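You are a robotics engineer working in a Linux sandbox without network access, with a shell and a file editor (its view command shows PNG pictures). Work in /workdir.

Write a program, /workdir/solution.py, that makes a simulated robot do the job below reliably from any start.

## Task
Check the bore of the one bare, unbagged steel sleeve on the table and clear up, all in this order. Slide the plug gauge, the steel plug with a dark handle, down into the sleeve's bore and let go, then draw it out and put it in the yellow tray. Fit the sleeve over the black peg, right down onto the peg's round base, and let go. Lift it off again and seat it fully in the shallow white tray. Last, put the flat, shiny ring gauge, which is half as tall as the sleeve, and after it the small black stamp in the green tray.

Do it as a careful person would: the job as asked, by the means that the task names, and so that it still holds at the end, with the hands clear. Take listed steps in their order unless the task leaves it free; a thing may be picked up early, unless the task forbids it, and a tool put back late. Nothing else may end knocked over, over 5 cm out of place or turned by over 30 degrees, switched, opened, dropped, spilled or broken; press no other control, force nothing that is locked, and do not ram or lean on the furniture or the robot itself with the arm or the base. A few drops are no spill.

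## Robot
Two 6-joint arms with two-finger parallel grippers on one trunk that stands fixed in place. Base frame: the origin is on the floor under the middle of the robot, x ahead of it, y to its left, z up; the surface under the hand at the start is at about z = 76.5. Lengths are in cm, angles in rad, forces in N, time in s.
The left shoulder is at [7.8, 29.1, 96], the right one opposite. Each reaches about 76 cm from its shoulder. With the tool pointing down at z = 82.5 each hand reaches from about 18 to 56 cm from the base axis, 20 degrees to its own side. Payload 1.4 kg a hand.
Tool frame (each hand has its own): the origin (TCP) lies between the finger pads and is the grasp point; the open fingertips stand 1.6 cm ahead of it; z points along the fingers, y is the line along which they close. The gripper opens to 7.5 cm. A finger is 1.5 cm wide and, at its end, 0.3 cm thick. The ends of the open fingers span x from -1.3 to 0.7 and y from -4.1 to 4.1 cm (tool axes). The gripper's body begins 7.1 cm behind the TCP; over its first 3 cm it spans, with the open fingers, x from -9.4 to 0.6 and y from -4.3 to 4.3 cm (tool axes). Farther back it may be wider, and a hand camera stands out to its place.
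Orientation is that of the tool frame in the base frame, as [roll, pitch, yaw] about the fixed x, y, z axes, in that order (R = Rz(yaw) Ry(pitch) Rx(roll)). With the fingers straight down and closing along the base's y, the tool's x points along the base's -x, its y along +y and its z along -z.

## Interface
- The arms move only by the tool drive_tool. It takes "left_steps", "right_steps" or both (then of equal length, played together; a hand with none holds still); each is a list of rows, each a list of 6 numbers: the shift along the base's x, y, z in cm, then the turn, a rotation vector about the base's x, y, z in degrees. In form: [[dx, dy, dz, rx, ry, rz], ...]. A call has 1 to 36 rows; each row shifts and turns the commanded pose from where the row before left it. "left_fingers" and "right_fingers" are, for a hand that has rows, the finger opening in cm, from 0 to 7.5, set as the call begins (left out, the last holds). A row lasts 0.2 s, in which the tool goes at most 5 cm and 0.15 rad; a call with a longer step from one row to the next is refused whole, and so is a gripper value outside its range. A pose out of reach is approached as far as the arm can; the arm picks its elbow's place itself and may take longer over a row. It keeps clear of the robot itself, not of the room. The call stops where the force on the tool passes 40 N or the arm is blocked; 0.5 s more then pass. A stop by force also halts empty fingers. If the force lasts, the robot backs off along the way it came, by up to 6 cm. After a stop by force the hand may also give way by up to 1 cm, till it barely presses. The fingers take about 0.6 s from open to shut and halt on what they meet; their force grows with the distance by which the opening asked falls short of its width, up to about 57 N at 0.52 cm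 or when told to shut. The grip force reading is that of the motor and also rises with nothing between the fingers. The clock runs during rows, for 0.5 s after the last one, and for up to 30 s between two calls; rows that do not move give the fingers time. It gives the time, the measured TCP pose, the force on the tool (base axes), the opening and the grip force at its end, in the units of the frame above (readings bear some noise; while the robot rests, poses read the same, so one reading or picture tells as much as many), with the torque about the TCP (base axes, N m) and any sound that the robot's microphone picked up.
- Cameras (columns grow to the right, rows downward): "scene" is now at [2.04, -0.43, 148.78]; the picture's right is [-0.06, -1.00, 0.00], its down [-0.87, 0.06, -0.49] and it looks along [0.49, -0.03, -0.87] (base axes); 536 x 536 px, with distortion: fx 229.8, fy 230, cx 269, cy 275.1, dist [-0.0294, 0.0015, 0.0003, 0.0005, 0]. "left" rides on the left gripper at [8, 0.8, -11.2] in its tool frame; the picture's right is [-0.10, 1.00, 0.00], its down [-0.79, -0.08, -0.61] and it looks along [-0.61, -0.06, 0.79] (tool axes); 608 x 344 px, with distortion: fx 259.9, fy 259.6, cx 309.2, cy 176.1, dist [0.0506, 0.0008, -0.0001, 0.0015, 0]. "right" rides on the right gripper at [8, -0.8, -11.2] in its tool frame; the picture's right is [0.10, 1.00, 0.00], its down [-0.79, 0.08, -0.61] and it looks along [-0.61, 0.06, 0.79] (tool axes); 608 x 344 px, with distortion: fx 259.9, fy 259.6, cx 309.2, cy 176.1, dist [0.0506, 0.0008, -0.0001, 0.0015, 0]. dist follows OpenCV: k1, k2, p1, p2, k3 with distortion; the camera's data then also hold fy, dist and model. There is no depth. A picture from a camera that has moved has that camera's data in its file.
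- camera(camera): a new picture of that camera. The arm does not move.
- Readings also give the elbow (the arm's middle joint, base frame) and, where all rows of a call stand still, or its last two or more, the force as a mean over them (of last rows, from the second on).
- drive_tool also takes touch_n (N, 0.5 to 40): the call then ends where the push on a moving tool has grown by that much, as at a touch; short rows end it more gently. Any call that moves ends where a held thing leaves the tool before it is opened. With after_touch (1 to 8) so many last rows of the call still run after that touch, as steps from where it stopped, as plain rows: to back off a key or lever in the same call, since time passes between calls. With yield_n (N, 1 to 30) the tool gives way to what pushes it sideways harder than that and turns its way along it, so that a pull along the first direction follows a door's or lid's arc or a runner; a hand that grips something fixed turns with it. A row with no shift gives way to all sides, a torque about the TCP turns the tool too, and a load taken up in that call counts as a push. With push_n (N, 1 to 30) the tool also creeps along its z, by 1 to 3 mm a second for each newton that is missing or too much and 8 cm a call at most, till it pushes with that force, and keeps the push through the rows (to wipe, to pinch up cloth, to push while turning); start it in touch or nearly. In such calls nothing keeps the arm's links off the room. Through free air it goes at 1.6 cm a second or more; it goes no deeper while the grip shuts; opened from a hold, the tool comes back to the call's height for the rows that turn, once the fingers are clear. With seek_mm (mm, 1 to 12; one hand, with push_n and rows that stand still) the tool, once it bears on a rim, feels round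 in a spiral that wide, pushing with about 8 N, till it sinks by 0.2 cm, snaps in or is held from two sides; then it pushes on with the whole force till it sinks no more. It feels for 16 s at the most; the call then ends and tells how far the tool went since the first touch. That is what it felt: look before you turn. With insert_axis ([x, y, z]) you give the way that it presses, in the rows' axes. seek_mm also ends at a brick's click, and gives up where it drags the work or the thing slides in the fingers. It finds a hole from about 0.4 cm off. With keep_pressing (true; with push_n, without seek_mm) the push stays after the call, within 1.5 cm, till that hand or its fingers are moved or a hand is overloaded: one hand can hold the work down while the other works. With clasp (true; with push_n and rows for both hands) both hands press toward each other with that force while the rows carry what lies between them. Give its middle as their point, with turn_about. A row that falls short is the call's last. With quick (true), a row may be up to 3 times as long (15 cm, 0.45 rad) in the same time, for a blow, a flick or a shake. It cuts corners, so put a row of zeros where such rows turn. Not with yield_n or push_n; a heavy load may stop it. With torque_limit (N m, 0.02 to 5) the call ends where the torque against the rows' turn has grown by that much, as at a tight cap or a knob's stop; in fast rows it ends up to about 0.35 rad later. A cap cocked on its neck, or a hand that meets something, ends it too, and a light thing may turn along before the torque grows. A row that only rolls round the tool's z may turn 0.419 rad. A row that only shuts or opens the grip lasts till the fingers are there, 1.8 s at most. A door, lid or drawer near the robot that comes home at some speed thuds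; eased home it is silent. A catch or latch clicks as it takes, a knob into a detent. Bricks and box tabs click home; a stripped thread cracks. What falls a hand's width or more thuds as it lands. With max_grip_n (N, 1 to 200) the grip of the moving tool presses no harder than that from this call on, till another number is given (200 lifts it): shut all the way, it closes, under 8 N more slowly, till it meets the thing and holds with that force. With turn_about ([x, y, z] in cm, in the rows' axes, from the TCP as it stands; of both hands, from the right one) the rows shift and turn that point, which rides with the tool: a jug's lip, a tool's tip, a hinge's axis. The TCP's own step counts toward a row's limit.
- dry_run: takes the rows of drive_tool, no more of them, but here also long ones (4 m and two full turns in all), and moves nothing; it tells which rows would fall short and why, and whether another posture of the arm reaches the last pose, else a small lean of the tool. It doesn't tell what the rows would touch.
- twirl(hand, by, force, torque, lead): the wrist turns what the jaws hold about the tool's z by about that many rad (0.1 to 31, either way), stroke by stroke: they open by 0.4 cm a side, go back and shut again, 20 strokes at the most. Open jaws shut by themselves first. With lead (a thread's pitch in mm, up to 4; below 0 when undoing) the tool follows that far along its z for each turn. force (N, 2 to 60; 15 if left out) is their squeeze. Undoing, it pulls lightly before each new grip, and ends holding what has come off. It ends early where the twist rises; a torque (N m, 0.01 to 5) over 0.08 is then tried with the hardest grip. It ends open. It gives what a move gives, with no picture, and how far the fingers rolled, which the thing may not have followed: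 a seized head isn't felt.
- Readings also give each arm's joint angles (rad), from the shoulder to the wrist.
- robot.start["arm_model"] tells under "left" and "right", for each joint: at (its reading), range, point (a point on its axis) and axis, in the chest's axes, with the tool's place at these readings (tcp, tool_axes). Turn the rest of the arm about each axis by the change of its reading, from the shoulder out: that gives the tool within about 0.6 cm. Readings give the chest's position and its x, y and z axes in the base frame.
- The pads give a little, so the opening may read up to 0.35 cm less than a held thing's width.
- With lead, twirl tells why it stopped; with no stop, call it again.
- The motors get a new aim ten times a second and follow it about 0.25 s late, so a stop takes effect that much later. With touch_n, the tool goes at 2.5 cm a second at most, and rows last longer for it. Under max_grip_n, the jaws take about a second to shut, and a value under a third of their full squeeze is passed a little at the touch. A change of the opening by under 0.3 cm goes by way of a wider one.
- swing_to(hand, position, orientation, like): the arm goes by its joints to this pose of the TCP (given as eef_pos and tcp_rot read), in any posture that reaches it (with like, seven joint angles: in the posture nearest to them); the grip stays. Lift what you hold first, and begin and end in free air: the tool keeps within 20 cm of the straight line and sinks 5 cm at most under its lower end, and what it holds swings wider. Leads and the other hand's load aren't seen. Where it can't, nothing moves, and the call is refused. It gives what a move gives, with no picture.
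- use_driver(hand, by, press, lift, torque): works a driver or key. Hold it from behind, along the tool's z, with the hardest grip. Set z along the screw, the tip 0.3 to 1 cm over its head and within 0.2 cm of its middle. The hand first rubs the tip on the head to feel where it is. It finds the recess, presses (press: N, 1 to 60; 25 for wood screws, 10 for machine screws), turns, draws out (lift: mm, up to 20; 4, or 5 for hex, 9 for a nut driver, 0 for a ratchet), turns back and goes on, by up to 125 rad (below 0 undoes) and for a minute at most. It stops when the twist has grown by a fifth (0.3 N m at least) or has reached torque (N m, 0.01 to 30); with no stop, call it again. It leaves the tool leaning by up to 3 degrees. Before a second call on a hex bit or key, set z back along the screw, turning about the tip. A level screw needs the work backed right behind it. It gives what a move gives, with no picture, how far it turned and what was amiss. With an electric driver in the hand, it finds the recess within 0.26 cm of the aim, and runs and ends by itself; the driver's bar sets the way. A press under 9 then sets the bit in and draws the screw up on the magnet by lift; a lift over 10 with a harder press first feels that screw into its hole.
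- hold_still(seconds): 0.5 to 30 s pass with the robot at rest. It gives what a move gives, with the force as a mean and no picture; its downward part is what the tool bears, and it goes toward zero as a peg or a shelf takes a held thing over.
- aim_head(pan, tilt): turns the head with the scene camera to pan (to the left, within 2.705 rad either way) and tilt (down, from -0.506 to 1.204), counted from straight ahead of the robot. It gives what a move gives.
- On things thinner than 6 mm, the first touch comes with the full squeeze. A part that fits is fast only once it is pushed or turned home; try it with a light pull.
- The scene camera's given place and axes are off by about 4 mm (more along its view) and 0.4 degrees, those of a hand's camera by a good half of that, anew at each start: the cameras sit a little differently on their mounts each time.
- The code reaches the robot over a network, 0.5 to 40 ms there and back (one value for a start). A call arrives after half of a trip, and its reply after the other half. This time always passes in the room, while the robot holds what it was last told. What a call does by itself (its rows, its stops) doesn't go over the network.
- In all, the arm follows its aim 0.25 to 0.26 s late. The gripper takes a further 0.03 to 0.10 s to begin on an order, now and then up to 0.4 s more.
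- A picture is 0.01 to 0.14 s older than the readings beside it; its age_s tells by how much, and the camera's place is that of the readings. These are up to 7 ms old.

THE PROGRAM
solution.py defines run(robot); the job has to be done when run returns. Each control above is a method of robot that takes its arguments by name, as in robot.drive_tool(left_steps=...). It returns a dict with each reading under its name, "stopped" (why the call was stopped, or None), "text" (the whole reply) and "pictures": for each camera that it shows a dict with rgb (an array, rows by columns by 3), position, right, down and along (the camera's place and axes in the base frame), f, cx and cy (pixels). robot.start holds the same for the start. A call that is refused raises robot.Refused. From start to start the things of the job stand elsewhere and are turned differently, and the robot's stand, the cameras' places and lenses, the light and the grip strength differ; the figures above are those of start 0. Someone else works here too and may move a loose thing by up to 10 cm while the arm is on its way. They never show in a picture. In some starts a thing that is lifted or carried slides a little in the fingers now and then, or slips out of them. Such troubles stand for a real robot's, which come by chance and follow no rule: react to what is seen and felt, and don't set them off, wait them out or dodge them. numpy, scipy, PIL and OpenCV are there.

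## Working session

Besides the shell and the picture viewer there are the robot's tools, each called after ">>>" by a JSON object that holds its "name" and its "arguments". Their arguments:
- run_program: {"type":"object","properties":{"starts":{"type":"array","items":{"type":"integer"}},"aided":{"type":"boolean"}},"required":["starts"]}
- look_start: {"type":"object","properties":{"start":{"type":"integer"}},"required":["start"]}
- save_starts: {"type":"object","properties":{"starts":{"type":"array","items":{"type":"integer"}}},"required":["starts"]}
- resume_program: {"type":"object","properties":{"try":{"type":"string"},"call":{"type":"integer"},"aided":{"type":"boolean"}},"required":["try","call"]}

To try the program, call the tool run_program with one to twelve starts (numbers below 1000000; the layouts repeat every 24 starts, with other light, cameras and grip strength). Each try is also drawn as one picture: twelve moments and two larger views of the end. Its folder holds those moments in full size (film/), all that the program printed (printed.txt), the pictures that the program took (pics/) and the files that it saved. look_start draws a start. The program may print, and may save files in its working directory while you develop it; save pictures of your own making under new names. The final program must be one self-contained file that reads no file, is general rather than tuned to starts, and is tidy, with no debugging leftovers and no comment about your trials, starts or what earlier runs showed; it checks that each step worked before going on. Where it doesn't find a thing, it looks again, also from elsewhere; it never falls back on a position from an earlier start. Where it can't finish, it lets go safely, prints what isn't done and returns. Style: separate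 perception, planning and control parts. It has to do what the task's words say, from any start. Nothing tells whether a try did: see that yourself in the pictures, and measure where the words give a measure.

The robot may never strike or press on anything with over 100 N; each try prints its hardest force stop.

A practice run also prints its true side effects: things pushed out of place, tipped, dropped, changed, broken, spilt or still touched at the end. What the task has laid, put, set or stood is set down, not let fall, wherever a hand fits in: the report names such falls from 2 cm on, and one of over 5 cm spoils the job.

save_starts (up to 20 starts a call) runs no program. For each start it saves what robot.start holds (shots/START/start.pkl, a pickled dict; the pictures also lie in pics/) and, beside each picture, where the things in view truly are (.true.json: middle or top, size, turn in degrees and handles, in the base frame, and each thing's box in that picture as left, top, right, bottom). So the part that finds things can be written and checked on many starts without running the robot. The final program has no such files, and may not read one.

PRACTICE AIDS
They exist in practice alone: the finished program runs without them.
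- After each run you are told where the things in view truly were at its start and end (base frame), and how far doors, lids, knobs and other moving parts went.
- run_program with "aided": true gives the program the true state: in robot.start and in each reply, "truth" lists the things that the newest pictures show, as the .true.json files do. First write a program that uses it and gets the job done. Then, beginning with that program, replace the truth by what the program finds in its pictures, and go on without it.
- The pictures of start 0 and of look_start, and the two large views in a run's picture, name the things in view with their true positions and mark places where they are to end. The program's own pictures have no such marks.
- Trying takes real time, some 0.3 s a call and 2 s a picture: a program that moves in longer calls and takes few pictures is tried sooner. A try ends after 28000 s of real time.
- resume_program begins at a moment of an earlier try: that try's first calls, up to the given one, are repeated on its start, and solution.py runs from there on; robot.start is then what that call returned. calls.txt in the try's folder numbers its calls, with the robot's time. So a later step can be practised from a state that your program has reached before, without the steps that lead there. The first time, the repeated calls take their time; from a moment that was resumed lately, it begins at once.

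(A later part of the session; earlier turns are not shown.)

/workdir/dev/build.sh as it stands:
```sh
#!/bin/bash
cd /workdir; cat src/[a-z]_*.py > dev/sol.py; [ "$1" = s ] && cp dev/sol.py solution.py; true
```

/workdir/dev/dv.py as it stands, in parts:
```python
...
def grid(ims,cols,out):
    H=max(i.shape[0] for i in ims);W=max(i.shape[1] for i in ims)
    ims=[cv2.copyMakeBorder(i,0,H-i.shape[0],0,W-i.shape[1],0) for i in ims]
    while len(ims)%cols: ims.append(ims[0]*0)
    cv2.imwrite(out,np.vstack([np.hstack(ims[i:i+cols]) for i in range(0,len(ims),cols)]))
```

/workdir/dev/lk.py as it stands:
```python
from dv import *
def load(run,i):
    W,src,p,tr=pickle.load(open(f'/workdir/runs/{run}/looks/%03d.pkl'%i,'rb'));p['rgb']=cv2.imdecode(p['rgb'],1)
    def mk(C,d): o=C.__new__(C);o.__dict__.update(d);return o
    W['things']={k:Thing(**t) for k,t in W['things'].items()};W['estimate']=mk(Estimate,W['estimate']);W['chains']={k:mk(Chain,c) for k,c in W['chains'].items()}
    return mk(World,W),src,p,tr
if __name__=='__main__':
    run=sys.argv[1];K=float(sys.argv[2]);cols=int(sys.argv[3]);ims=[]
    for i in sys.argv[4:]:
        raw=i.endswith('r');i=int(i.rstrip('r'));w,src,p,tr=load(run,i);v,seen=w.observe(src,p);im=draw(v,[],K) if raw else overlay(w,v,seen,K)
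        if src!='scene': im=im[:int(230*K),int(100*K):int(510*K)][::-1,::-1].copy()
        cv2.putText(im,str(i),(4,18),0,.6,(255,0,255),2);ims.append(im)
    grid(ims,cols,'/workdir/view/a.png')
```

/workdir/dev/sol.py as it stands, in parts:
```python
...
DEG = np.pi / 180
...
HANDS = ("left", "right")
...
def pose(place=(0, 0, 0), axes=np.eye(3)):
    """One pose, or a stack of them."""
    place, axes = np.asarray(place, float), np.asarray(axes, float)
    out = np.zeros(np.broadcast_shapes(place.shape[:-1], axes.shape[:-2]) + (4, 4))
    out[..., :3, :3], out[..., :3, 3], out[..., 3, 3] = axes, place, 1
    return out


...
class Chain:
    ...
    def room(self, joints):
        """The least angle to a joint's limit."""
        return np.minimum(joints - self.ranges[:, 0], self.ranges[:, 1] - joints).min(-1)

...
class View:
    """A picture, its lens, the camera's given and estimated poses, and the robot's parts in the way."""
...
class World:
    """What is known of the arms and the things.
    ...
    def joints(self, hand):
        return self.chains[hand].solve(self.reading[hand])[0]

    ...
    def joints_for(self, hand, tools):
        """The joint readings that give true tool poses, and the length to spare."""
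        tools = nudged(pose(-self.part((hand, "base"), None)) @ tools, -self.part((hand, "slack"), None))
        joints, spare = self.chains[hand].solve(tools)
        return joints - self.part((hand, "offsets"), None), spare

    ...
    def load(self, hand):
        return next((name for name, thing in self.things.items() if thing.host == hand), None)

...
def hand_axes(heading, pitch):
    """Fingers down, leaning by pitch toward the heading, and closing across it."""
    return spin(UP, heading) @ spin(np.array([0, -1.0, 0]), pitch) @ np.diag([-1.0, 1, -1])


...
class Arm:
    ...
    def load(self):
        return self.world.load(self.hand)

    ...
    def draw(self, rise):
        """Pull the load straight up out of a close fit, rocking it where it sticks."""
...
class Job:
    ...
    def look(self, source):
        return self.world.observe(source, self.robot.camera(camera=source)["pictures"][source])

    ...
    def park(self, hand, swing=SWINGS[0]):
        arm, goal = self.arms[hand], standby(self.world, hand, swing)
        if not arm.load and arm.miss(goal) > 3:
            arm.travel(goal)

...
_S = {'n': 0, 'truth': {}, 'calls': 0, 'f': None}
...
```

```bash
cd /workdir; cat dev/dv.py; ls runs/012_start22/pics | head -5; cat dev/sc5.py dev/sc6.py; python3 -c "
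import json;d=json.load(open('shots/22/pics/000_scene.true.json'));print(json.dumps(d)[:3500])"
```

```text
import sys;sys.path.insert(0,'/workdir/dev')
import pickle,json,time,numpy as np,cv2
from sol import *
import sol
np.set_printoptions(suppress=True,linewidth=220,precision=2)
NAMES={'bare steel sleeve':'sleeve','plug gauge':'plug','black bore gauge peg':'peg','30 mm ring gauge':'ring','pre-inked inspection stamp':'stamp','yellow sample tray':'yellow tray','green bore-ok tray':'green tray','white to-measure tray':'white tray'}
def truth(things,out=None):
    out={} if out is None else out
    for x in things:
        if x['name'] in NAMES and 'centre' in x: out[NAMES[x['name']]]=standing(x['centre'][0],x['centre'][1],x['yaw']*DEG,x['foot_top_z'][0])
    return out
def tool_of(o,h): return pose(o[h+'_eef_pos'],Rotation.from_euler('xyz',o[h+'_tcp_rot']).as_matrix())
def draw(view,items,K=2,g=.7):
    im=(255*(view.lens['rgb'][:,:,::-1]/255)**g).astype(np.uint8);im=cv2.resize(im,None,fx=K,fy=K,interpolation=cv2.INTER_CUBIC)
    for c,T,col in items:
        for u in view.project(apply(T,c.points)):
            cv2.circle(im,tuple(np.round(((u+.5)*K-.5)*8).astype(int)),7,col,-1,cv2.LINE_AA,3)
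    return im
def overlay(w,view,seen,K=1.4):
    items=[(w.contour(view,n,None),w.place(n),(0,0,255) if n in seen else (255,255,0)) for n in w.things];h=view.source
    if h in HANDS and not w.load(h):
        for side,so in FINGERS.items():
            T=w.tool(h)@pose([0,side*w.opening[h]/2,0]);c=contour_of(view,so,(),T);items.append((c.only(c.points[:,2]>-2),T,(0,255,0)))
    return draw(view,items,K)
def grid(ims,cols,out):
    H=max(i.shape[0] for i in ims);W=max(i.shape[1] for i in ims)
    ims=[cv2.copyMakeBorder(i,0,H-i.shape[0],0,W-i.shape[1],0) for i in ims]
    while len(ims)%cols: ims.append(ims[0]*0)
    cv2.imwrite(out,np.vstack([np.hstack(ims[i:i+cols]) for i in range(0,len(ims),cols)]))
000_left.json
000_left.png
000_right.json
000_right.png
000_scene.json
from dv import *
R={}
for s in range(int(sys.argv[1]),64,2):
    d=pickle.load(open(f'shots/{s}/start.pkl','rb'));T=truth(json.load(open(f'shots/{s}/pics/000_scene.true.json'))['things'])
    for h in HANDS: truth(json.load(open(f'shots/{s}/pics/000_{h}.true.json'))['things'],T)
    w=World(d);v,_=w.observe('scene',d['pictures']['scene'])
    for n in SHAPES:
        w.finds=[];w.search(v,n);F=w.finds;w.things.pop(n,None);tr=None
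        if n in T:
            w.put(n,T[n],0.0);tr=w.score(v,n,None)[1];w.things.pop(n)
        R[s,n]=([(f[0],f[1],min([(apart(f[1],T[k])-(0 if k==n or not SHAPES[k].floor else 5),k) for k in T])) for f in F],T.get(n),tr)
        if SHAPES[n].floor and n in T and n!='white tray': w.put(n,T[n],0.0)
pickle.dump(R,open(f'dev/sc5_{sys.argv[1]}.pkl','wb'))
from dv import *
R={}
for k in(0,1): R.update(pickle.load(open(f'dev/sc5_{k}.pkl','rb')))
for n in SHAPES:
    tp=[];fp={}
    for (s,m),(F,T,share) in R.items():
        if m!=n: continue
        if T is not None and share>.8: tp.append((round(float(max([f[0] for f in F if apart(f[1],T)<2],default=0)),2),s))
        for sc,P,(d,k) in F:
            if T is None or apart(P,T)>(8 if SHAPES[n].floor else 2): fp.setdefault(k if d<5 else 'other',[]).append((round(float(sc),2),s,P[:2,3].round().astype(int).tolist()))
    tp.sort();print(n,len(tp),'true low',tp[:5],'median',tp[len(tp)//2][0]);print('    false',{k:sorted(v)[::-1][:2] for k,v in fp.items() if max(v)[0]>.22})
{"time_s": 0.0, "things": [{"name": "plug gauge", "centre": [51.8, 2.0, 82.0], "size": [4.6, 4.6, 11.0], "yaw": 36.0, "tilt": 0, "foot_top_z": [76.5, 87.5], "box": [378, 275, 404, 304]}, {"name": "sleeve's bore", "top": [33.9, 19.8, 76.5], "size": [4.6, 4.6], "yaw": -76.0}, {"name": "yellow sample tray", "top": [55.2, 19.8, 76.7], "size": [17.0, 10.0], "yaw": 135.0}, {"name": "bare steel sleeve", "centre": [33.9, 19.8, 78.2], "size": [6.8, 6.8, 3.5], "yaw": -76.0, "tilt": 0, "foot_top_z": [76.5, 80.0], "box": [292, 288, 316, 314]}, {"name": "base of the gauge peg", "top": [41.7, 30.4, 77.6], "size": [8.0, 8.0], "yaw": 135.0}, {"name": "white to-measure tray", "top": [48.4, 39.2, 76.8], "size": [16.6, 8.6], "yaw": 135.0}, {"name": "30 mm ring gauge", "centre":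 [4.0, 54.2, 77.4], "size": [6.2, 6.2, 1.8], "yaw": -137.0, "tilt": 0, "foot_top_z": [76.5, 78.3], "box": [136, 294, 160, 316]}, {"name": "green bore-ok tray", "top": [26.0, 52.8, 76.7], "size": [17.0, 10.0], "yaw": -45.0}, {"name": "green bore-ok tray", "centre": [26.0, 52.8, 78.2], "size": [19.0, 12.0, 3.5], "yaw": -45.0, "tilt": 0, "foot_top_z": [76.5, 80.0], "box": [195, 239, 236, 276]}, {"name": "black bore gauge peg", "centre": [41.7, 30.4, 79.4], "size": [10.0, 10.0, 5.8], "yaw": 135.0, "tilt": 0, "foot_top_z": [76.5, 82.3], "box": [275, 252, 307, 281]}, {"name": "white to-measure tray", "centre": [48.4, 39.2, 77.5], "size": [18.0, 10.0, 2.0], "yaw": 135.0, "tilt": 0, "foot_top_z": [76.5, 78.5], "box": [255, 225, 311, 253]}, {"name": "bagged steel sleeve", "centre": [32.2, 68.9, 78.5], "size": [7.0, 7.0, 3.6], "yaw": 175.0, "tilt": 0, "foot_top_z": [76.7, 80.3]}, {"name": "bagged steel sleeve", "centre": [51.2, 60.5, 78.3], "size": [7.0, 7.0, 3.6], "yaw": 92.0, "tilt": 0, "foot_top_z": [76.5, 80.1], "box": [232, 195, 249, 213]}, {"name": "milky bag", "centre": [31.9, 69.8, 76.6], "corners": [[19.6, 68.0, 76.5], [35.7, 57.5, 76.5], [44.7, 71.3, 76.5], [28.6, 81.8, 76.5]], "top_z": 76.6, "box": [199, 205, 217, 240]}, {"name": "milky bag", "centre": [31.0, 70.3, 76.7], "corners": [[31.3, 57.4, 76.5], [43.7, 68.2, 76.6], [31.1, 82.7, 76.5], [18.7, 71.9, 76.5]], "top_z": 76.8, "box": [199, 210, 213, 240]}, {"name": "bagged steel sleeve", "centre": [60.5, 44.2, 78.3], "size": [7.0, 7.0, 3.6], "yaw": -25.0, "tilt": 0, "foot_top_z": [76.5, 80.1], "box": [283, 201, 303, 222]}]}
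```

View /workdir/runs/012_start22/film.png

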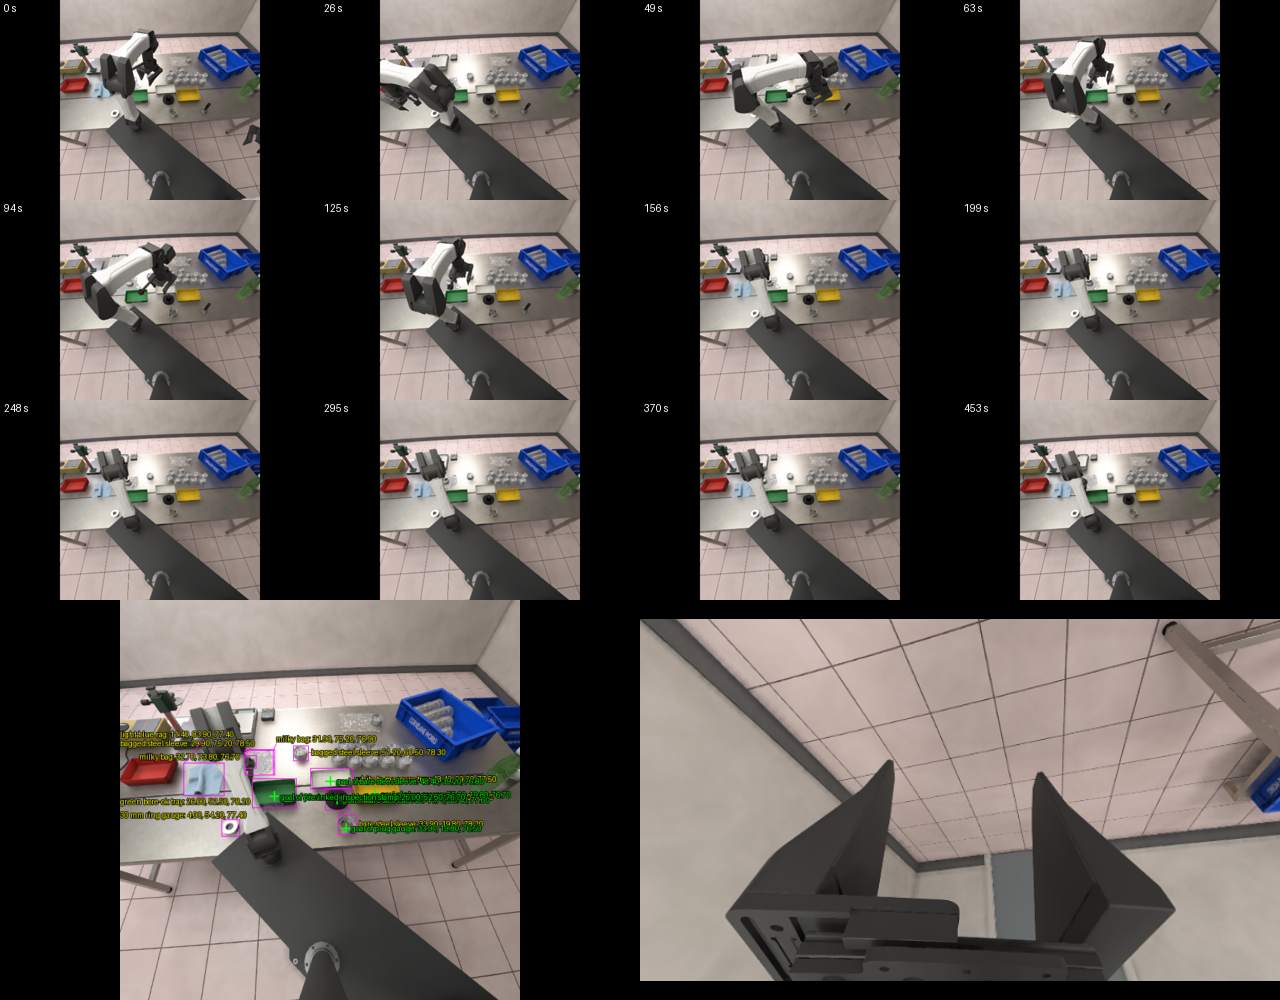

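```bash
cd /workdir/dev; cat > sv.py <<'E'
from lk import *
run=sys.argv[1];K=float(sys.argv[2]);x0,x1,y0,y1=map(int,sys.argv[3].split(','));cols=int(sys.argv[4]);ims=[]
for i in sys.argv[5:]:
    w,src,p,tr=load(run,int(i));v=View(src,p);im=draw(v,[],K,.8)
    if src=='scene': im=im[int(y0*K):int(y1*K),int(x0*K):int(x1*K)].copy()
    else: im=draw(v,[],1.3,.8)[::-1,::-1].copy()
    cv2.putText(im,str(i),(4,18),0,.6,(255,0,255),2);ims.append(im)
grid(ims,cols,'/workdir/view/a.png')
E
python3 sv.py 012_start22 2.5 100,420,170,350 2 1 2 3 6 8 14; grep -i stamp ../runs/012_start22/printed.txt | head; python3 - <<'E'
import json,glob
for s in (8,22,32,46,56):
  for c in ('scene','left','right'):
    for t in json.load(open(f'/workdir/shots/{s}/pics/000_{c}.true.json'))['things']:
        if 'stamp' in t['name']: print(s,c,t)
E
```

```text
Not done: put the stamp in the green tray.
8 scene {'name': 'pre-inked inspection stamp', 'centre': [25.0, 35.2, 79.9], 'size': [5.8, 2.8, 6.8], 'yaw': -131.0, 'tilt': 0, 'foot_top_z': [76.5, 83.3], 'box': [247, 261, 259, 291]}
8 left {'name': 'pre-inked inspection stamp', 'centre': [25.0, 35.2, 79.9], 'size': [5.8, 2.8, 6.8], 'yaw': -131.0, 'tilt': 0, 'foot_top_z': [76.5, 83.3], 'box': [320, 29, 371, 83]}
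8 right {'name': 'pre-inked inspection stamp', 'centre': [25.0, 35.2, 79.9], 'size': [5.8, 2.8, 6.8], 'yaw': -131.0, 'tilt': 0, 'foot_top_z': [76.5, 83.3]}
32 scene {'name': 'pre-inked inspection stamp', 'centre': [25.0, 35.2, 79.9], 'size': [5.8, 2.8, 6.8], 'yaw': -131.0, 'tilt': 0, 'foot_top_z': [76.5, 83.3], 'box': [260, 245, 269, 268]}
32 left {'name': 'pre-inked inspection stamp', 'centre': [25.0, 35.2, 79.9], 'size': [5.8, 2.8, 6.8], 'yaw': -131.0, 'tilt': 0, 'foot_top_z': [76.5, 83.3], 'box': [312, 15, 363, 71]}
32 right {'name': 'pre-inked inspection stamp', 'centre': [25.0, 35.2, 79.9], 'size': [5.8, 2.8, 6.8], 'yaw': -131.0, 'tilt': 0, 'foot_top_z': [76.5, 83.3]}
56 scene {'name': 'pre-inked inspection stamp', 'centre': [25.0, 35.2, 79.9], 'size': [5.8, 2.8, 6.8], 'yaw': -131.0, 'tilt': 0, 'foot_top_z': [76.5, 83.3], 'box': [256, 269, 265, 293]}
56 left {'name': 'pre-inked inspection stamp', 'centre': [25.0, 35.2, 79.9], 'size': [5.8, 2.8, 6.8], 'yaw': -131.0, 'tilt': 0, 'foot_top_z': [76.5, 83.3], 'box': [276, 23, 325, 78]}
56 right {'name': 'pre-inked inspection stamp', 'centre': [25.0, 35.2, 79.9], 'size': [5.8, 2.8, 6.8], 'yaw': -131.0, 'tilt': 0, 'foot_top_z': [76.5, 83.3]}
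```

View /workdir/view/a.png

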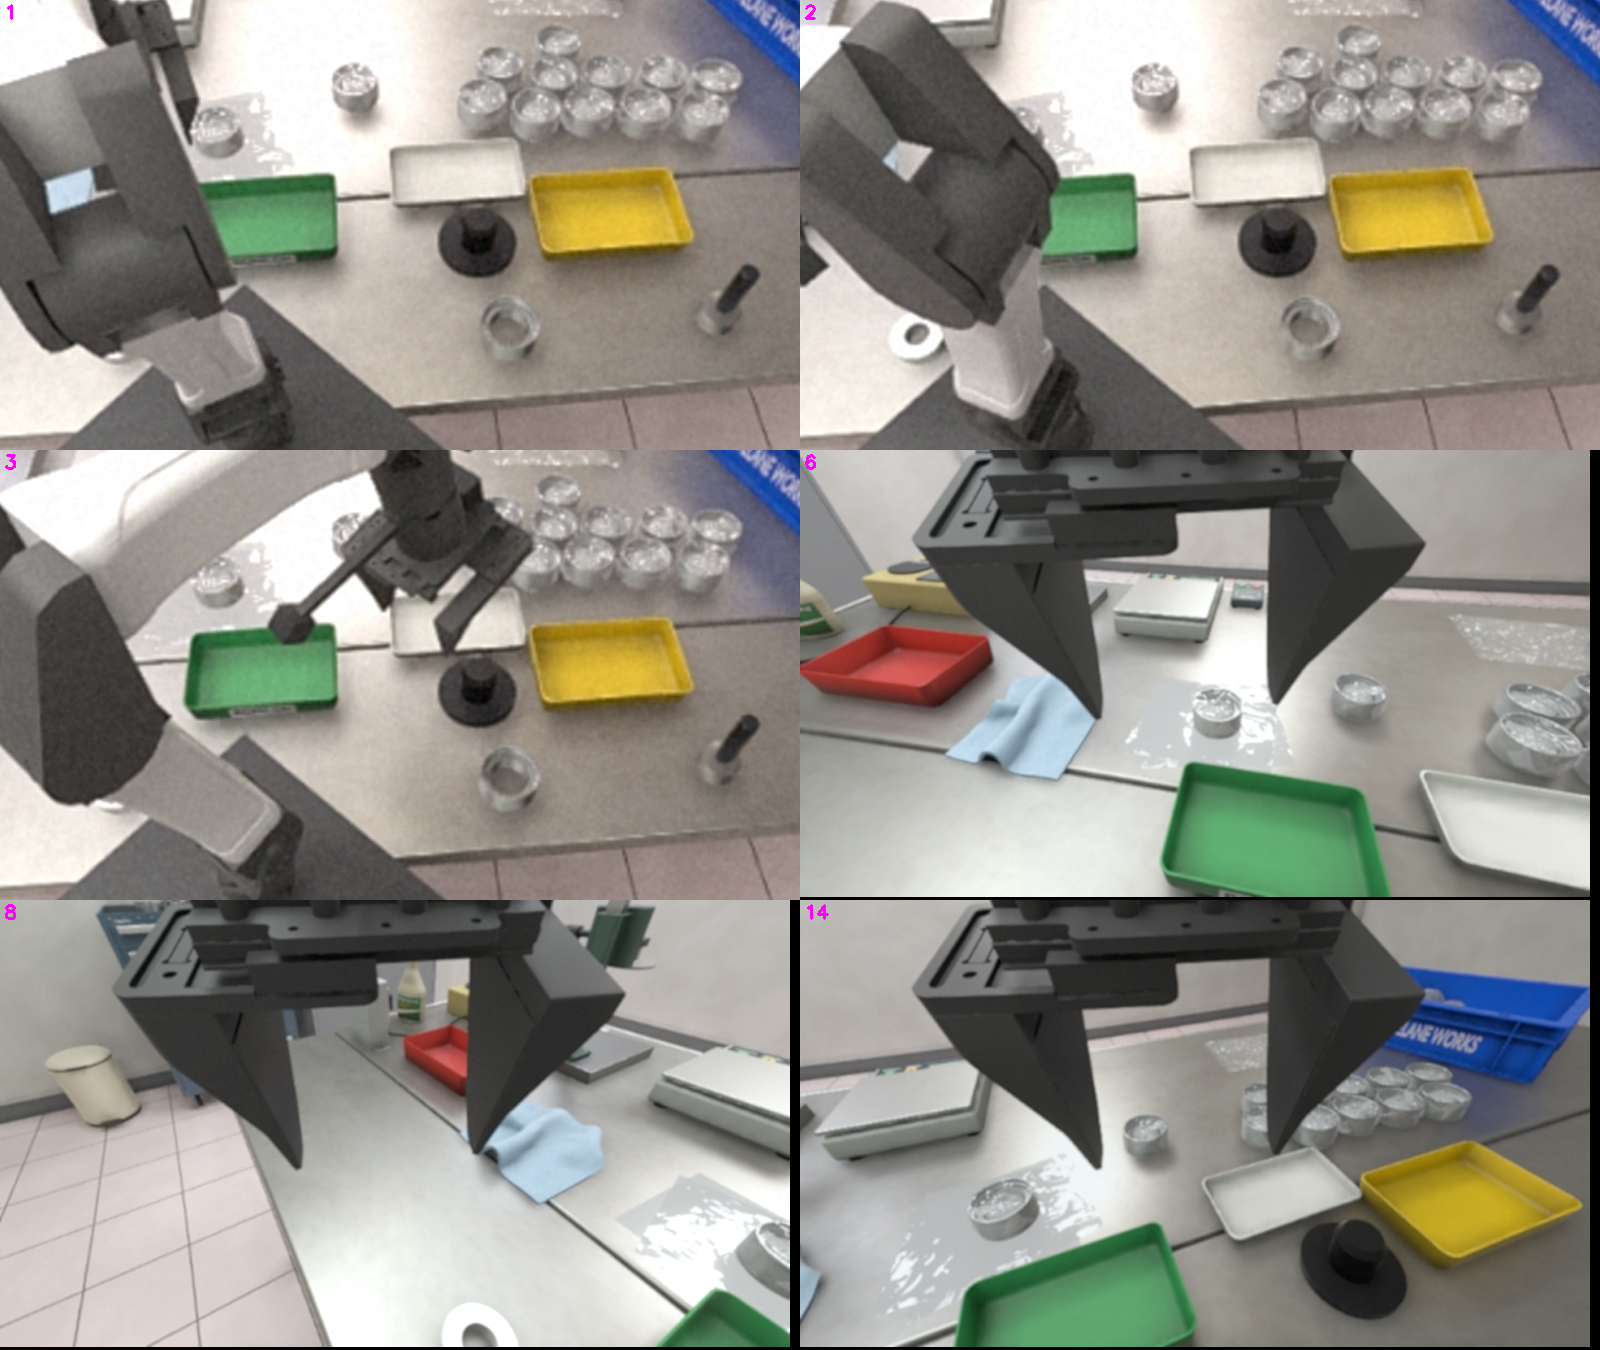

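```bash
cd /workdir; ls runs/012_start22/pics | wc -l; grep -l stamp runs/012_start22/pics/*.json | head; grep -l -i stamp shots/22/pics/* shots/46/pics/*; cd dev; python3 - <<'E'
from lk import *
for i in range(1,60):
    w,src,p,tr=load('012_start22',i)
    if 'stamp' in tr: print(i,src,tr['stamp'])
E
cat lay.py; python3 - <<'E'
import json,glob
for s in range(24):
  found={}
  for k in range(s,64,24):
   for c in ('scene','left','right'):
    for t in json.load(open(f'/workdir/shots/{k}/pics/000_{c}.true.json'))['things']:
        if 'centre' in t and ('stamp' in t['name'] or 'ring' in t['name'] or 'bare' in t['name'] or 'plug' in t['name'] or 'tray' in t['name'] or 'peg' in t['name']): found[t['name'][:9]]=(t['centre'][:2],t['yaw'])
  print(s,{k:found[k] for k in sorted(found)})
E
```

```text
84
import json,pickle,sys
for s in range(24):
    th={}
    for c in ['scene','left','right']:
        t=json.load(open(f'shots/{s}/pics/000_{c}.true.json'))
        for x in t['things']:
            if 'centre' in x: th.setdefault(x['name']+str(x['centre']),x)
    d=pickle.load(open(f'shots/{s}/start.pkl','rb'))
    print('---',s,d['left_eef_pos'],d['right_eef_pos'],d['head pan, tilt'],d['pictures']['scene']['position'], d['pictures']['scene']['f'],d['pictures']['left']['f'],d['chest position'])
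    for k,x in sorted(th.items()):
        print('   ',x['name'],x['centre'],x['size'],x['yaw'],x['tilt'],x['foot_top_z'])
0 {'30 mm rin': ([35.5, 33.3], 36.0), 'bare stee': ([28.7, -12.0], 18.0), 'black bor': ([46.0, -8.0], 90.0), 'green bor': ([49.0, 22.0], 90.0), 'plug gaug': ([36.2, -22.4], 127.0), 'pre-inked': ([37.9, 13.8], 27.0), 'white to-': ([57.0, -6.5], 90.0), 'yellow sa': ([50.2, -27.7], 79.0)}
1 {'30 mm rin': ([37.0, 39.0], 86.0), 'bare stee': ([29.6, 1.0], 20.0), 'black bor': ([46.0, -8.0], 90.0), 'green bor': ([48.3, 22.3], -89.0), 'plug gaug': ([36.7, -19.1], -178.0), 'pre-inked': ([48.6, 8.1], 154.0), 'white to-': ([57.0, -6.5], 90.0), 'yellow sa': ([48.0, -25.0], 90.0)}
2 {'30 mm rin': ([37.5, 29.3], 88.0), 'bare stee': ([39.4, -11.0], -171.0), 'black bor': ([51.0, -8.0], 90.0), 'green bor': ([51.1, 15.1], -5.0), 'plug gaug': ([40.7, -27.9], 168.0), 'pre-inked': ([39.2, -0.7], -166.0), 'white to-': ([62.0, -6.5], 90.0), 'yellow sa': ([53.7, -33.7], 106.0)}
3 {'30 mm rin': ([34.6, 29.6], -113.0), 'bare stee': ([33.4, -2.2], -176.0), 'black bor': ([46.0, -13.0], 90.0), 'green bor': ([48.6, 22.0], 82.0), 'plug gaug': ([34.4, -16.4], 69.0), 'pre-inked': ([35.2, 17.7], 123.0), 'white to-': ([57.0, -11.5], 90.0), 'yellow sa': ([37.4, -32.6], -61.0)}
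4 {'30 mm rin': ([38.4, 29.3], -91.0), 'bare stee': ([36.0, 3.1], 40.0), 'black bor': ([51.0, -3.0], 90.0), 'green bor': ([54.0, 27.0], 90.0), 'plug gaug': ([40.0, -6.2], 43.0), 'pre-inked': ([43.3, 16.9], -143.0), 'white to-': ([62.0, -1.5], 90.0), 'yellow sa': ([49.5, -30.6], 135.0)}
5 {'30 mm rin': ([31.5, 32.5], -101.0), 'bare stee': ([29.0, -4.0], 151.0), 'black bor': ([46.0, -8.0], 90.0), 'green bor': ([48.9, 31.8], 88.0), 'plug gaug': ([29.5, -13.5], -172.0), 'pre-inked': ([30.3, 14.3], -103.0), 'white to-': ([57.0, -6.5], 90.0), 'yellow sa': ([38.4, -26.6], -3.0)}
6 {'30 mm rin': ([33.8, 21.6], 115.0), 'bare stee': ([33.1, -10.0], 21.0), 'black bor': ([51.0, -8.0], 90.0), 'green bor': ([52.6, 17.6], 88.0), 'plug gaug': ([47.6, -21.8], 1.0), 'pre-inked': ([35.8, 0.3], 12.0), 'yellow sa': ([47.9, -37.1], -37.0)}
7 {'30 mm rin': ([35.6, 39.4], -166.0), 'bare stee': ([37.6, -5.4], 125.0), 'black bor': ([51.0, -8.0], 90.0), 'green bor': ([54.9, 27.7], 95.0), 'plug gaug': ([37.1, -16.5], 18.0), 'pre-inked': ([48.2, 10.1], -141.0), 'white to-': ([62.0, -6.5], 90.0), 'yellow sa': ([42.4, -33.7], -7.0)}
8 {'30 mm rin': ([3.3, 53.8], 175.0), 'bare stee': ([37.7, 14.5], -145.0), 'black bor': ([45.3, 26.9], 135.0), 'green bor': ([27.0, 49.6], -43.0), 'plug gaug': ([48.1, 4.7], 153.0), 'pre-inked': ([25.0, 35.2], -131.0), 'white to-': ([52.0, 35.7], 135.0), 'yellow sa': ([58.7, 16.3], 135.0)}
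9 {'30 mm rin': ([47.3, 33.4], 96.0), 'bare stee': ([38.8, -8.3], -141.0), 'black bor': ([56.0, -8.0], 90.0), 'green bor': ([59.1, 20.7], 88.0), 'plug gaug': ([40.2, -20.8], 78.0), 'pre-inked': ([43.9, 9.5], 134.0), 'white to-': ([67.0, -6.5], 90.0), 'yellow sa': ([58.0, -25.0], 90.0)}
10 {'30 mm rin': ([35.8, 28.3], 121.0), 'bare stee': ([40.2, -0.6], 1.0), 'black bor': ([51.0, -8.0], 90.0), 'green bor': ([51.0, 30.5], 107.0), 'plug gaug': ([42.2, -31.6], -108.0), 'pre-inked': ([48.6, 5.4], 73.0), 'white to-': ([62.0, -6.5], 90.0), 'yellow sa': ([53.0, -25.0], 90.0)}
11 {'30 mm rin': ([44.7, 31.0], -110.0), 'bare stee': ([43.5, -1.4], -83.0), 'black bor': ([56.0, -8.0], 90.0), 'green bor': ([59.0, 22.0], 90.0), 'plug gaug': ([46.8, -24.7], -78.0), 'pre-inked': ([51.9, 4.1], 53.0), 'white to-': ([67.0, -6.5], 90.0), 'yellow sa': ([58.0, -25.0], 90.0)}
12 {'30 mm rin': ([31.2, 31.5], 17.0), 'bare stee': ([33.4, -6.8], -114.0), 'black bor': ([46.0, -13.0], 90.0), 'green bor': ([49.7, 16.7], -86.0), 'plug gaug': ([44.3, -22.5], 50.0), 'pre-inked': ([32.9, 12.6], -158.0), 'yellow sa': ([40.6, -38.1], -173.0)}
13 {'30 mm rin': ([30.2, 29.4], -12.0), 'bare stee': ([30.4, -12.0], -29.0), 'black bor': ([46.0, -8.0], 90.0), 'green bor': ([48.8, 17.9], -80.0), 'plug gaug': ([39.9, -17.3], 176.0), 'pre-inked': ([27.0, 16.2], 71.0), 'white to-': ([57.0, -6.5], 90.0), 'yellow sa': ([40.8, -32.2], -174.0)}
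14 {'30 mm rin': ([36.0, 20.8], 153.0), 'bare stee': ([35.6, -5.9], -177.0), 'black bor': ([46.0, -8.0], 90.0), 'green bor': ([48.9, 19.2], -97.0), 'plug gaug': ([27.4, -16.6], -19.0), 'pre-inked': ([28.3, 11.3], 111.0), 'white to-': ([57.0, -6.5], 90.0), 'yellow sa': ([43.8, -28.9], -108.0)}
15 {'30 mm rin': ([46.5, 33.5], -175.0), 'bare stee': ([42.9, 4.3], -33.0), 'black bor': ([56.0, -3.0], 90.0), 'green bor': ([60.1, 19.5], 95.0), 'plug gaug': ([43.3, -24.9], 64.0), 'pre-inked': ([37.9, 25.7], 97.0), 'white to-': ([67.0, -1.5], 90.0), 'yellow sa': ([54.9, -22.7], 99.0)}
16 {'30 mm rin': ([46.0, 38.1], 179.0), 'bare stee': ([33.4, -1.1], -95.0), 'black bor': ([51.0, -8.0], 90.0), 'green bor': ([50.4, 22.8], 90.0), 'plug gaug': ([32.9, -18.7], -59.0), 'pre-inked': ([45.9, 3.8], -42.0), 'white to-': ([62.0, -6.5], 90.0), 'yellow sa': ([53.0, -30.6], 98.0)}
17 {'30 mm rin': ([43.3, 38.0], 1.0), 'bare stee': ([45.2, 4.5], -179.0), 'black bor': ([51.0, -8.0], 90.0), 'green bor': ([52.5, 22.8], 106.0), 'plug gaug': ([39.0, -11.5], -110.0), 'pre-inked': ([38.9, 20.4], -147.0), 'white to-': ([62.0, -6.5], 90.0), 'yellow sa': ([49.4, -28.7], -85.0)}
18 {'30 mm rin': ([34.8, 29.6], -43.0), 'bare stee': ([35.8, -13.4], 75.0), 'black bor': ([51.0, -8.0], 90.0), 'green bor': ([54.0, 22.0], 90.0), 'plug gaug': ([49.0, -22.9], -38.0), 'pre-inked': ([32.9, 8.1], 160.0), 'yellow sa': ([44.6, -35.3], -168.0)}
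19 {'30 mm rin': ([38.6, 12.6], -42.0), 'bare stee': ([33.5, -6.3], -163.0), 'black bor': ([51.0, -8.0], 90.0), 'green bor': ([52.3, 22.6], 83.0), 'plug gaug': ([36.8, -15.1], -167.0), 'pre-inked': ([45.7, 3.8], 144.0), 'yellow sa': ([46.4, -34.1], -18.0)}
20 {'30 mm rin': ([44.0, 34.2], 137.0), 'bare stee': ([35.6, 1.4], 33.0), 'black bor': ([51.0, -8.0], 90.0), 'green bor': ([53.5, 18.2], -96.0), 'plug gaug': ([39.2, -26.3], -66.0), 'pre-inked': ([40.1, 23.1], 126.0), 'white to-': ([62.0, -6.5], 90.0), 'yellow sa': ([52.5, -30.0], -109.0)}
21 {'30 mm rin': ([38.0, 31.2], 76.0), 'bare stee': ([36.1, 1.2], -93.0), 'black bor': ([46.0, -8.0], 90.0), 'green bor': ([49.0, 22.0], 90.0), 'plug gaug': ([44.8, -19.0], 126.0), 'pre-inked': ([28.6, 13.4], -18.0), 'white to-': ([57.0, -6.5], 90.0), 'yellow sa': ([46.2, -37.7], 121.0)}
22 {'30 mm rin': ([4.0, 54.2], -137.0), 'bare stee': ([33.9, 19.8], -76.0), 'black bor': ([41.7, 30.4], 135.0), 'green bor': ([26.0, 52.8], -45.0), 'plug gaug': ([51.8, 2.0], 36.0), 'white to-': ([48.4, 39.2], 135.0), 'yellow sa': ([55.2, 19.8], 135.0)}
23 {'30 mm rin': ([35.2, 30.9], -121.0), 'bare stee': ([29.4, -6.0], -47.0), 'black bor': ([46.0, -8.0], 90.0), 'green bor': ([47.1, 22.1], -88.0), 'plug gaug': ([34.7, -18.0], -29.0), 'pre-inked': ([28.7, 8.3], -91.0), 'white to-': ([57.0, -6.5], 90.0), 'yellow sa': ([44.0, -36.9], -150.0)}Traceback (most recent call last):
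  File "<stdin>", line 3, in <module>
  File "/workdir/dev/lk.py", line 3, in load
    W,src,p,tr=pickle.load(open(f'/workdir/runs/{run}/looks/%03d.pkl'%i,'rb'));p['rgb']=cv2.imdecode(p['rgb'],1)
                           ~~~~^^^^^^^^^^^^^^^^^^^^^^^^^^^^^^^^^^^^^^^^^^^^^^
FileNotFoundError: [Errno 2] No such file or directory: '/workdir/runs/012_start22/looks/040.pkl'
```

```bash
cd /workdir; cat dev/x1.py | head -60; cd dev; python3 - <<'E'
from dv import *
d=pickle.load(open('/workdir/shots/22/start.pkl','rb'));w=World(d)
for h in HANDS: print(h,w.chains[h].ranges.T/DEG,w.chains[h].foot, w.chains[h].points)
for h,pl,hd,pt in (('left',(36,22,100),135,0),('left',(36,25,100),110,0),('left',(34,45,100),-150,0),('left',(34,45,100),-90,0),('left',(30,55,100),-60,0),('right',(30,-5,100),90,10),('left',(34,15,100),70,10),('left',(34,15,100),90,-10)):
    T=pose(pl,hand_axes(hd*DEG,pt*DEG));j,s=w.joints_for(h,T);print(h,pl,hd,j/DEG,s,w.chains[h].room(j))
E
```

```text
def _fit(self, arm, goal, seat):
    PAR = [(2.0, 2.0), (3.0, 2.0), (3.0, 5.0), (4.5, 3.0)]
    self.align(arm, goal, seat, goal.depth + 0.7, 0.15)
    for trial in range(20):
        sway, force = PAR[trial % 4]
        rho = [0.2, 0.3, 0.2, 0.4, 0.3][trial // 4]
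        aimed = nudged(seat, np.r_[rho * spin(UP, 2.4 * trial)[0], 0, 0, 0])
        self.align(arm, goal, aimed, goal.entry + 0.55, 0.12)
        arm.glide(self.tool_for(arm, goal, aimed, goal.entry - 0.7), 0.25, touching=True)
        hs = [self.height(arm, goal)]
        off = (inverse(self.world.place(goal.host)) @ self.world.place(arm.load))[:2, 3]
        for k in range(3):
            if hs[-1] < goal.entry - 0.4:
                break
            arm.bear(-force)
            arm.wiggle(self.tool_for(arm, goal, aimed, hs[-1]), sway * DEG, -0.2)
            hs.append(self.height(arm, goal))
        note("TRIAL", sway, force, rho, off, np.array(hs), (inverse(self.world.place(goal.host)) @ self.world.place(arm.load))[:2, 3])
        arm.draw(goal.entry + 0.6 - hs[-1])
        self.world.estimate.loosen(goal.host, self.world.play(goal.host, 0.15))
        self.look(arm.hand)
    raise RuntimeError("done")
Job.fit = _fit
left [[-148.  -88.    2.  -88.    2. -118.]
 [ 173.  118.  175.   88.  178.  118.]] [ 6.01 29.99 91.92] [[  6.01  29.99  91.92]
 [  7.87  30.73  96.01]
 [  9.93  31.55 122.32]
 [ 32.93  40.73 127.15]
 [ 36.61  42.2  119.76]
 [ 32.95  40.73 116.22]]
right [[-148.  -88.    2.  -88.    2. -118.]
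 [ 173.  118.  175.   88.  178.  118.]] [  6.01 -30.01  91.92] [[  6.01 -30.01  91.92]
 [  8.01 -30.    96.01]
 [ 19.9  -29.95 119.58]
 [ 44.11 -29.85 112.5 ]
 [ 48.09 -29.84 105.12]
 [ 44.15 -29.84 101.57]]
left (36, 22, 100) 135 [ 10.28   0.34  99.74  79.91  90.   145.28] 13.86626955457507 -0.476068715914304
left (36, 25, 100) 110 [  1.72   2.9   97.1   79.99  90.   111.72] 13.065444767414533 0.10965559238944467
left (34, 45, 100) -150 [ -27.93    0.43   99.65   79.92   90.   -177.93] 13.837154676277805 -1.0460351127220178
left (34, 45, 100) -90 [ -20.78    6.02   93.73   80.25   90.   -110.78] 12.071267415851132 0.12598353477343882
left (30, 55, 100) -60 [-39.01  14.45  83.73  81.81  90.   -99.01] 9.33253964004328 0.10795966540086765
right (30, -5, 100) 90 [ 47.79  17.04  79.36  76.16  83.3  -41.78] 8.222957340019406 0.20667235901610836
left (34, 15, 100) 70 [25.57 10.07 87.93 82.98 99.95 95.66] 10.444615125191696 0.08761786670272786
left (34, 15, 100) 90 [ 15.51   3.24  99.07  74.98  80.37 105.74] 13.661062570296501 0.21398351114887992
```

```bash
cd /workdir; cat > dev/x2.py <<'E'

def _work(self):
    self.look("scene")
    for h,pl,hd,pt in (('right',(28,-5,100),80,10),('left',(34,15,100),90,-10),('left',(34,22,100),100,-10),('left',(34,45,100),-90,0),('left',(28,58,100),-60,0)):
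        a=self.arms[h]; T=pose(pl,hand_axes(hd*DEG,pt*DEG))
        a.run(np.linspace(self.world.joints(h),self.world.joints_for(h,T)[0],20)[1:],3.0)
        self.look(h); print(h,pl,_S['truth'].get('stamp'))
        if h=='right': self.park(h)
    self.done=6
Job.work=_work
E
dev/build.sh; cat dev/sol.py dev/x2.py > solution.py
```

```text
(no output)
```

>>> {"name": "run_program", "arguments": {"starts": [22], "aided": true}}

```text
start 22: the program ran to its end; ended at 35 s after 14 calls; force stops 0; side effects: none; picture: runs/013_start22/film.png
truly, at the start (base frame, cm): plug gauge middle [51.8, 2.0, 82.0], turned 36.0 degrees; sleeve's bore top [33.9, 19.8, 76.5], turned -76.0 degrees; yellow sample tray top [55.2, 19.8, 76.7], turned 135.0 degrees; bare steel sleeve middle [33.9, 19.8, 78.2], turned -76.0 degrees; base of the gauge peg top [41.7, 30.4, 77.6], turned 135.0 degrees; white to-measure tray top [48.4, 39.2, 76.8], turned 135.0 degrees; 30 mm ring gauge middle [4.0, 54.2, 77.4], turned -137.0 degrees; green bore-ok tray top [26.0, 52.8, 76.7], turned -45.0 degrees; green bore-ok tray middle [26.0, 52.8, 78.2], turned -45.0 degrees; black bore gauge peg middle [41.7, 30.4, 79.4], turned 135.0 degrees; white to-measure tray middle [48.4, 39.2, 77.5], turned 135.0 degrees; bagged steel sleeve middle [32.2, 68.9, 78.5], turned 175.0 degrees; bagged steel sleeve middle [51.2, 60.5, 78.3], turned 92.0 degrees; milky bag middle [31.9, 69.8, 76.6]; milky bag middle [31.0, 70.3, 76.7]; bagged steel sleeve middle [60.5, 44.2, 78.3], turned -25.0 degrees
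truly, at the end (base frame, cm): plug gauge middle [51.8, 2.0, 82.0], turned 36.0 degrees; sleeve's bore top [33.9, 19.8, 76.5], turned -76.0 degrees; yellow sample tray top [55.2, 19.8, 76.7], turned 135.0 degrees; bare steel sleeve middle [33.9, 19.8, 78.2], turned -76.0 degrees; base of the gauge peg top [41.7, 30.4, 77.6], turned 135.0 degrees; white to-measure tray top [48.4, 39.2, 76.8], turned 135.0 degrees; 30 mm ring gauge middle [4.0, 54.2, 77.4], turned -137.0 degrees; green bore-ok tray top [26.0, 52.8, 76.7], turned -45.0 degrees; pre-inked inspection stamp middle [10.7, 48.4, 79.9], turned 78.0 degrees; green bore-ok tray middle [26.0, 52.8, 78.2], turned -45.0 degrees; bagged steel sleeve middle [32.2, 68.9, 78.5], turned 175.0 degrees; milky bag middle [31.0, 70.3, 76.7]; milky bag middle [31.9, 69.8, 76.6]; black bore gauge peg middle [41.7, 30.4, 79.4], turned 135.0 degrees; light blue rag middle [11.4, 83.9, 77.4], its own corners [[16.7, 85.8, 76.8], [10.0, 95.3, 76.8], [0.0, 83.7, 76.8], [10.5, 71.7, 76.9]], 79% lying open; white to-measure tray middle [48.4, 39.2, 77.5], turned 135.0 degrees
right (28, -5, 100) None
left (34, 15, 100) None
left (34, 22, 100) None
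left (34, 45, 100) {'name': 'pre-inked inspection stamp', 'centre': [10.7, 48.4, 79.9], 'size': [5.8, 2.8, 6.8], 'yaw': 78.0, 'tilt': 0, 'foot_top_z': [76.5, 83.3]}
left (28, 58, 100) {'name': 'pre-inked inspection stamp', 'centre': [10.7, 48.4, 79.9], 'size': [5.8, 2.8, 6.8], 'yaw': 78.0, 'tilt': 0, 'foot_top_z': [76.5, 83.3]}
```

```bash
cd /workdir/dev; python3 sv.py 013_start22 2.5 100,420,170,350 2 2 3 4 5 6
```

```text
(no output)
```

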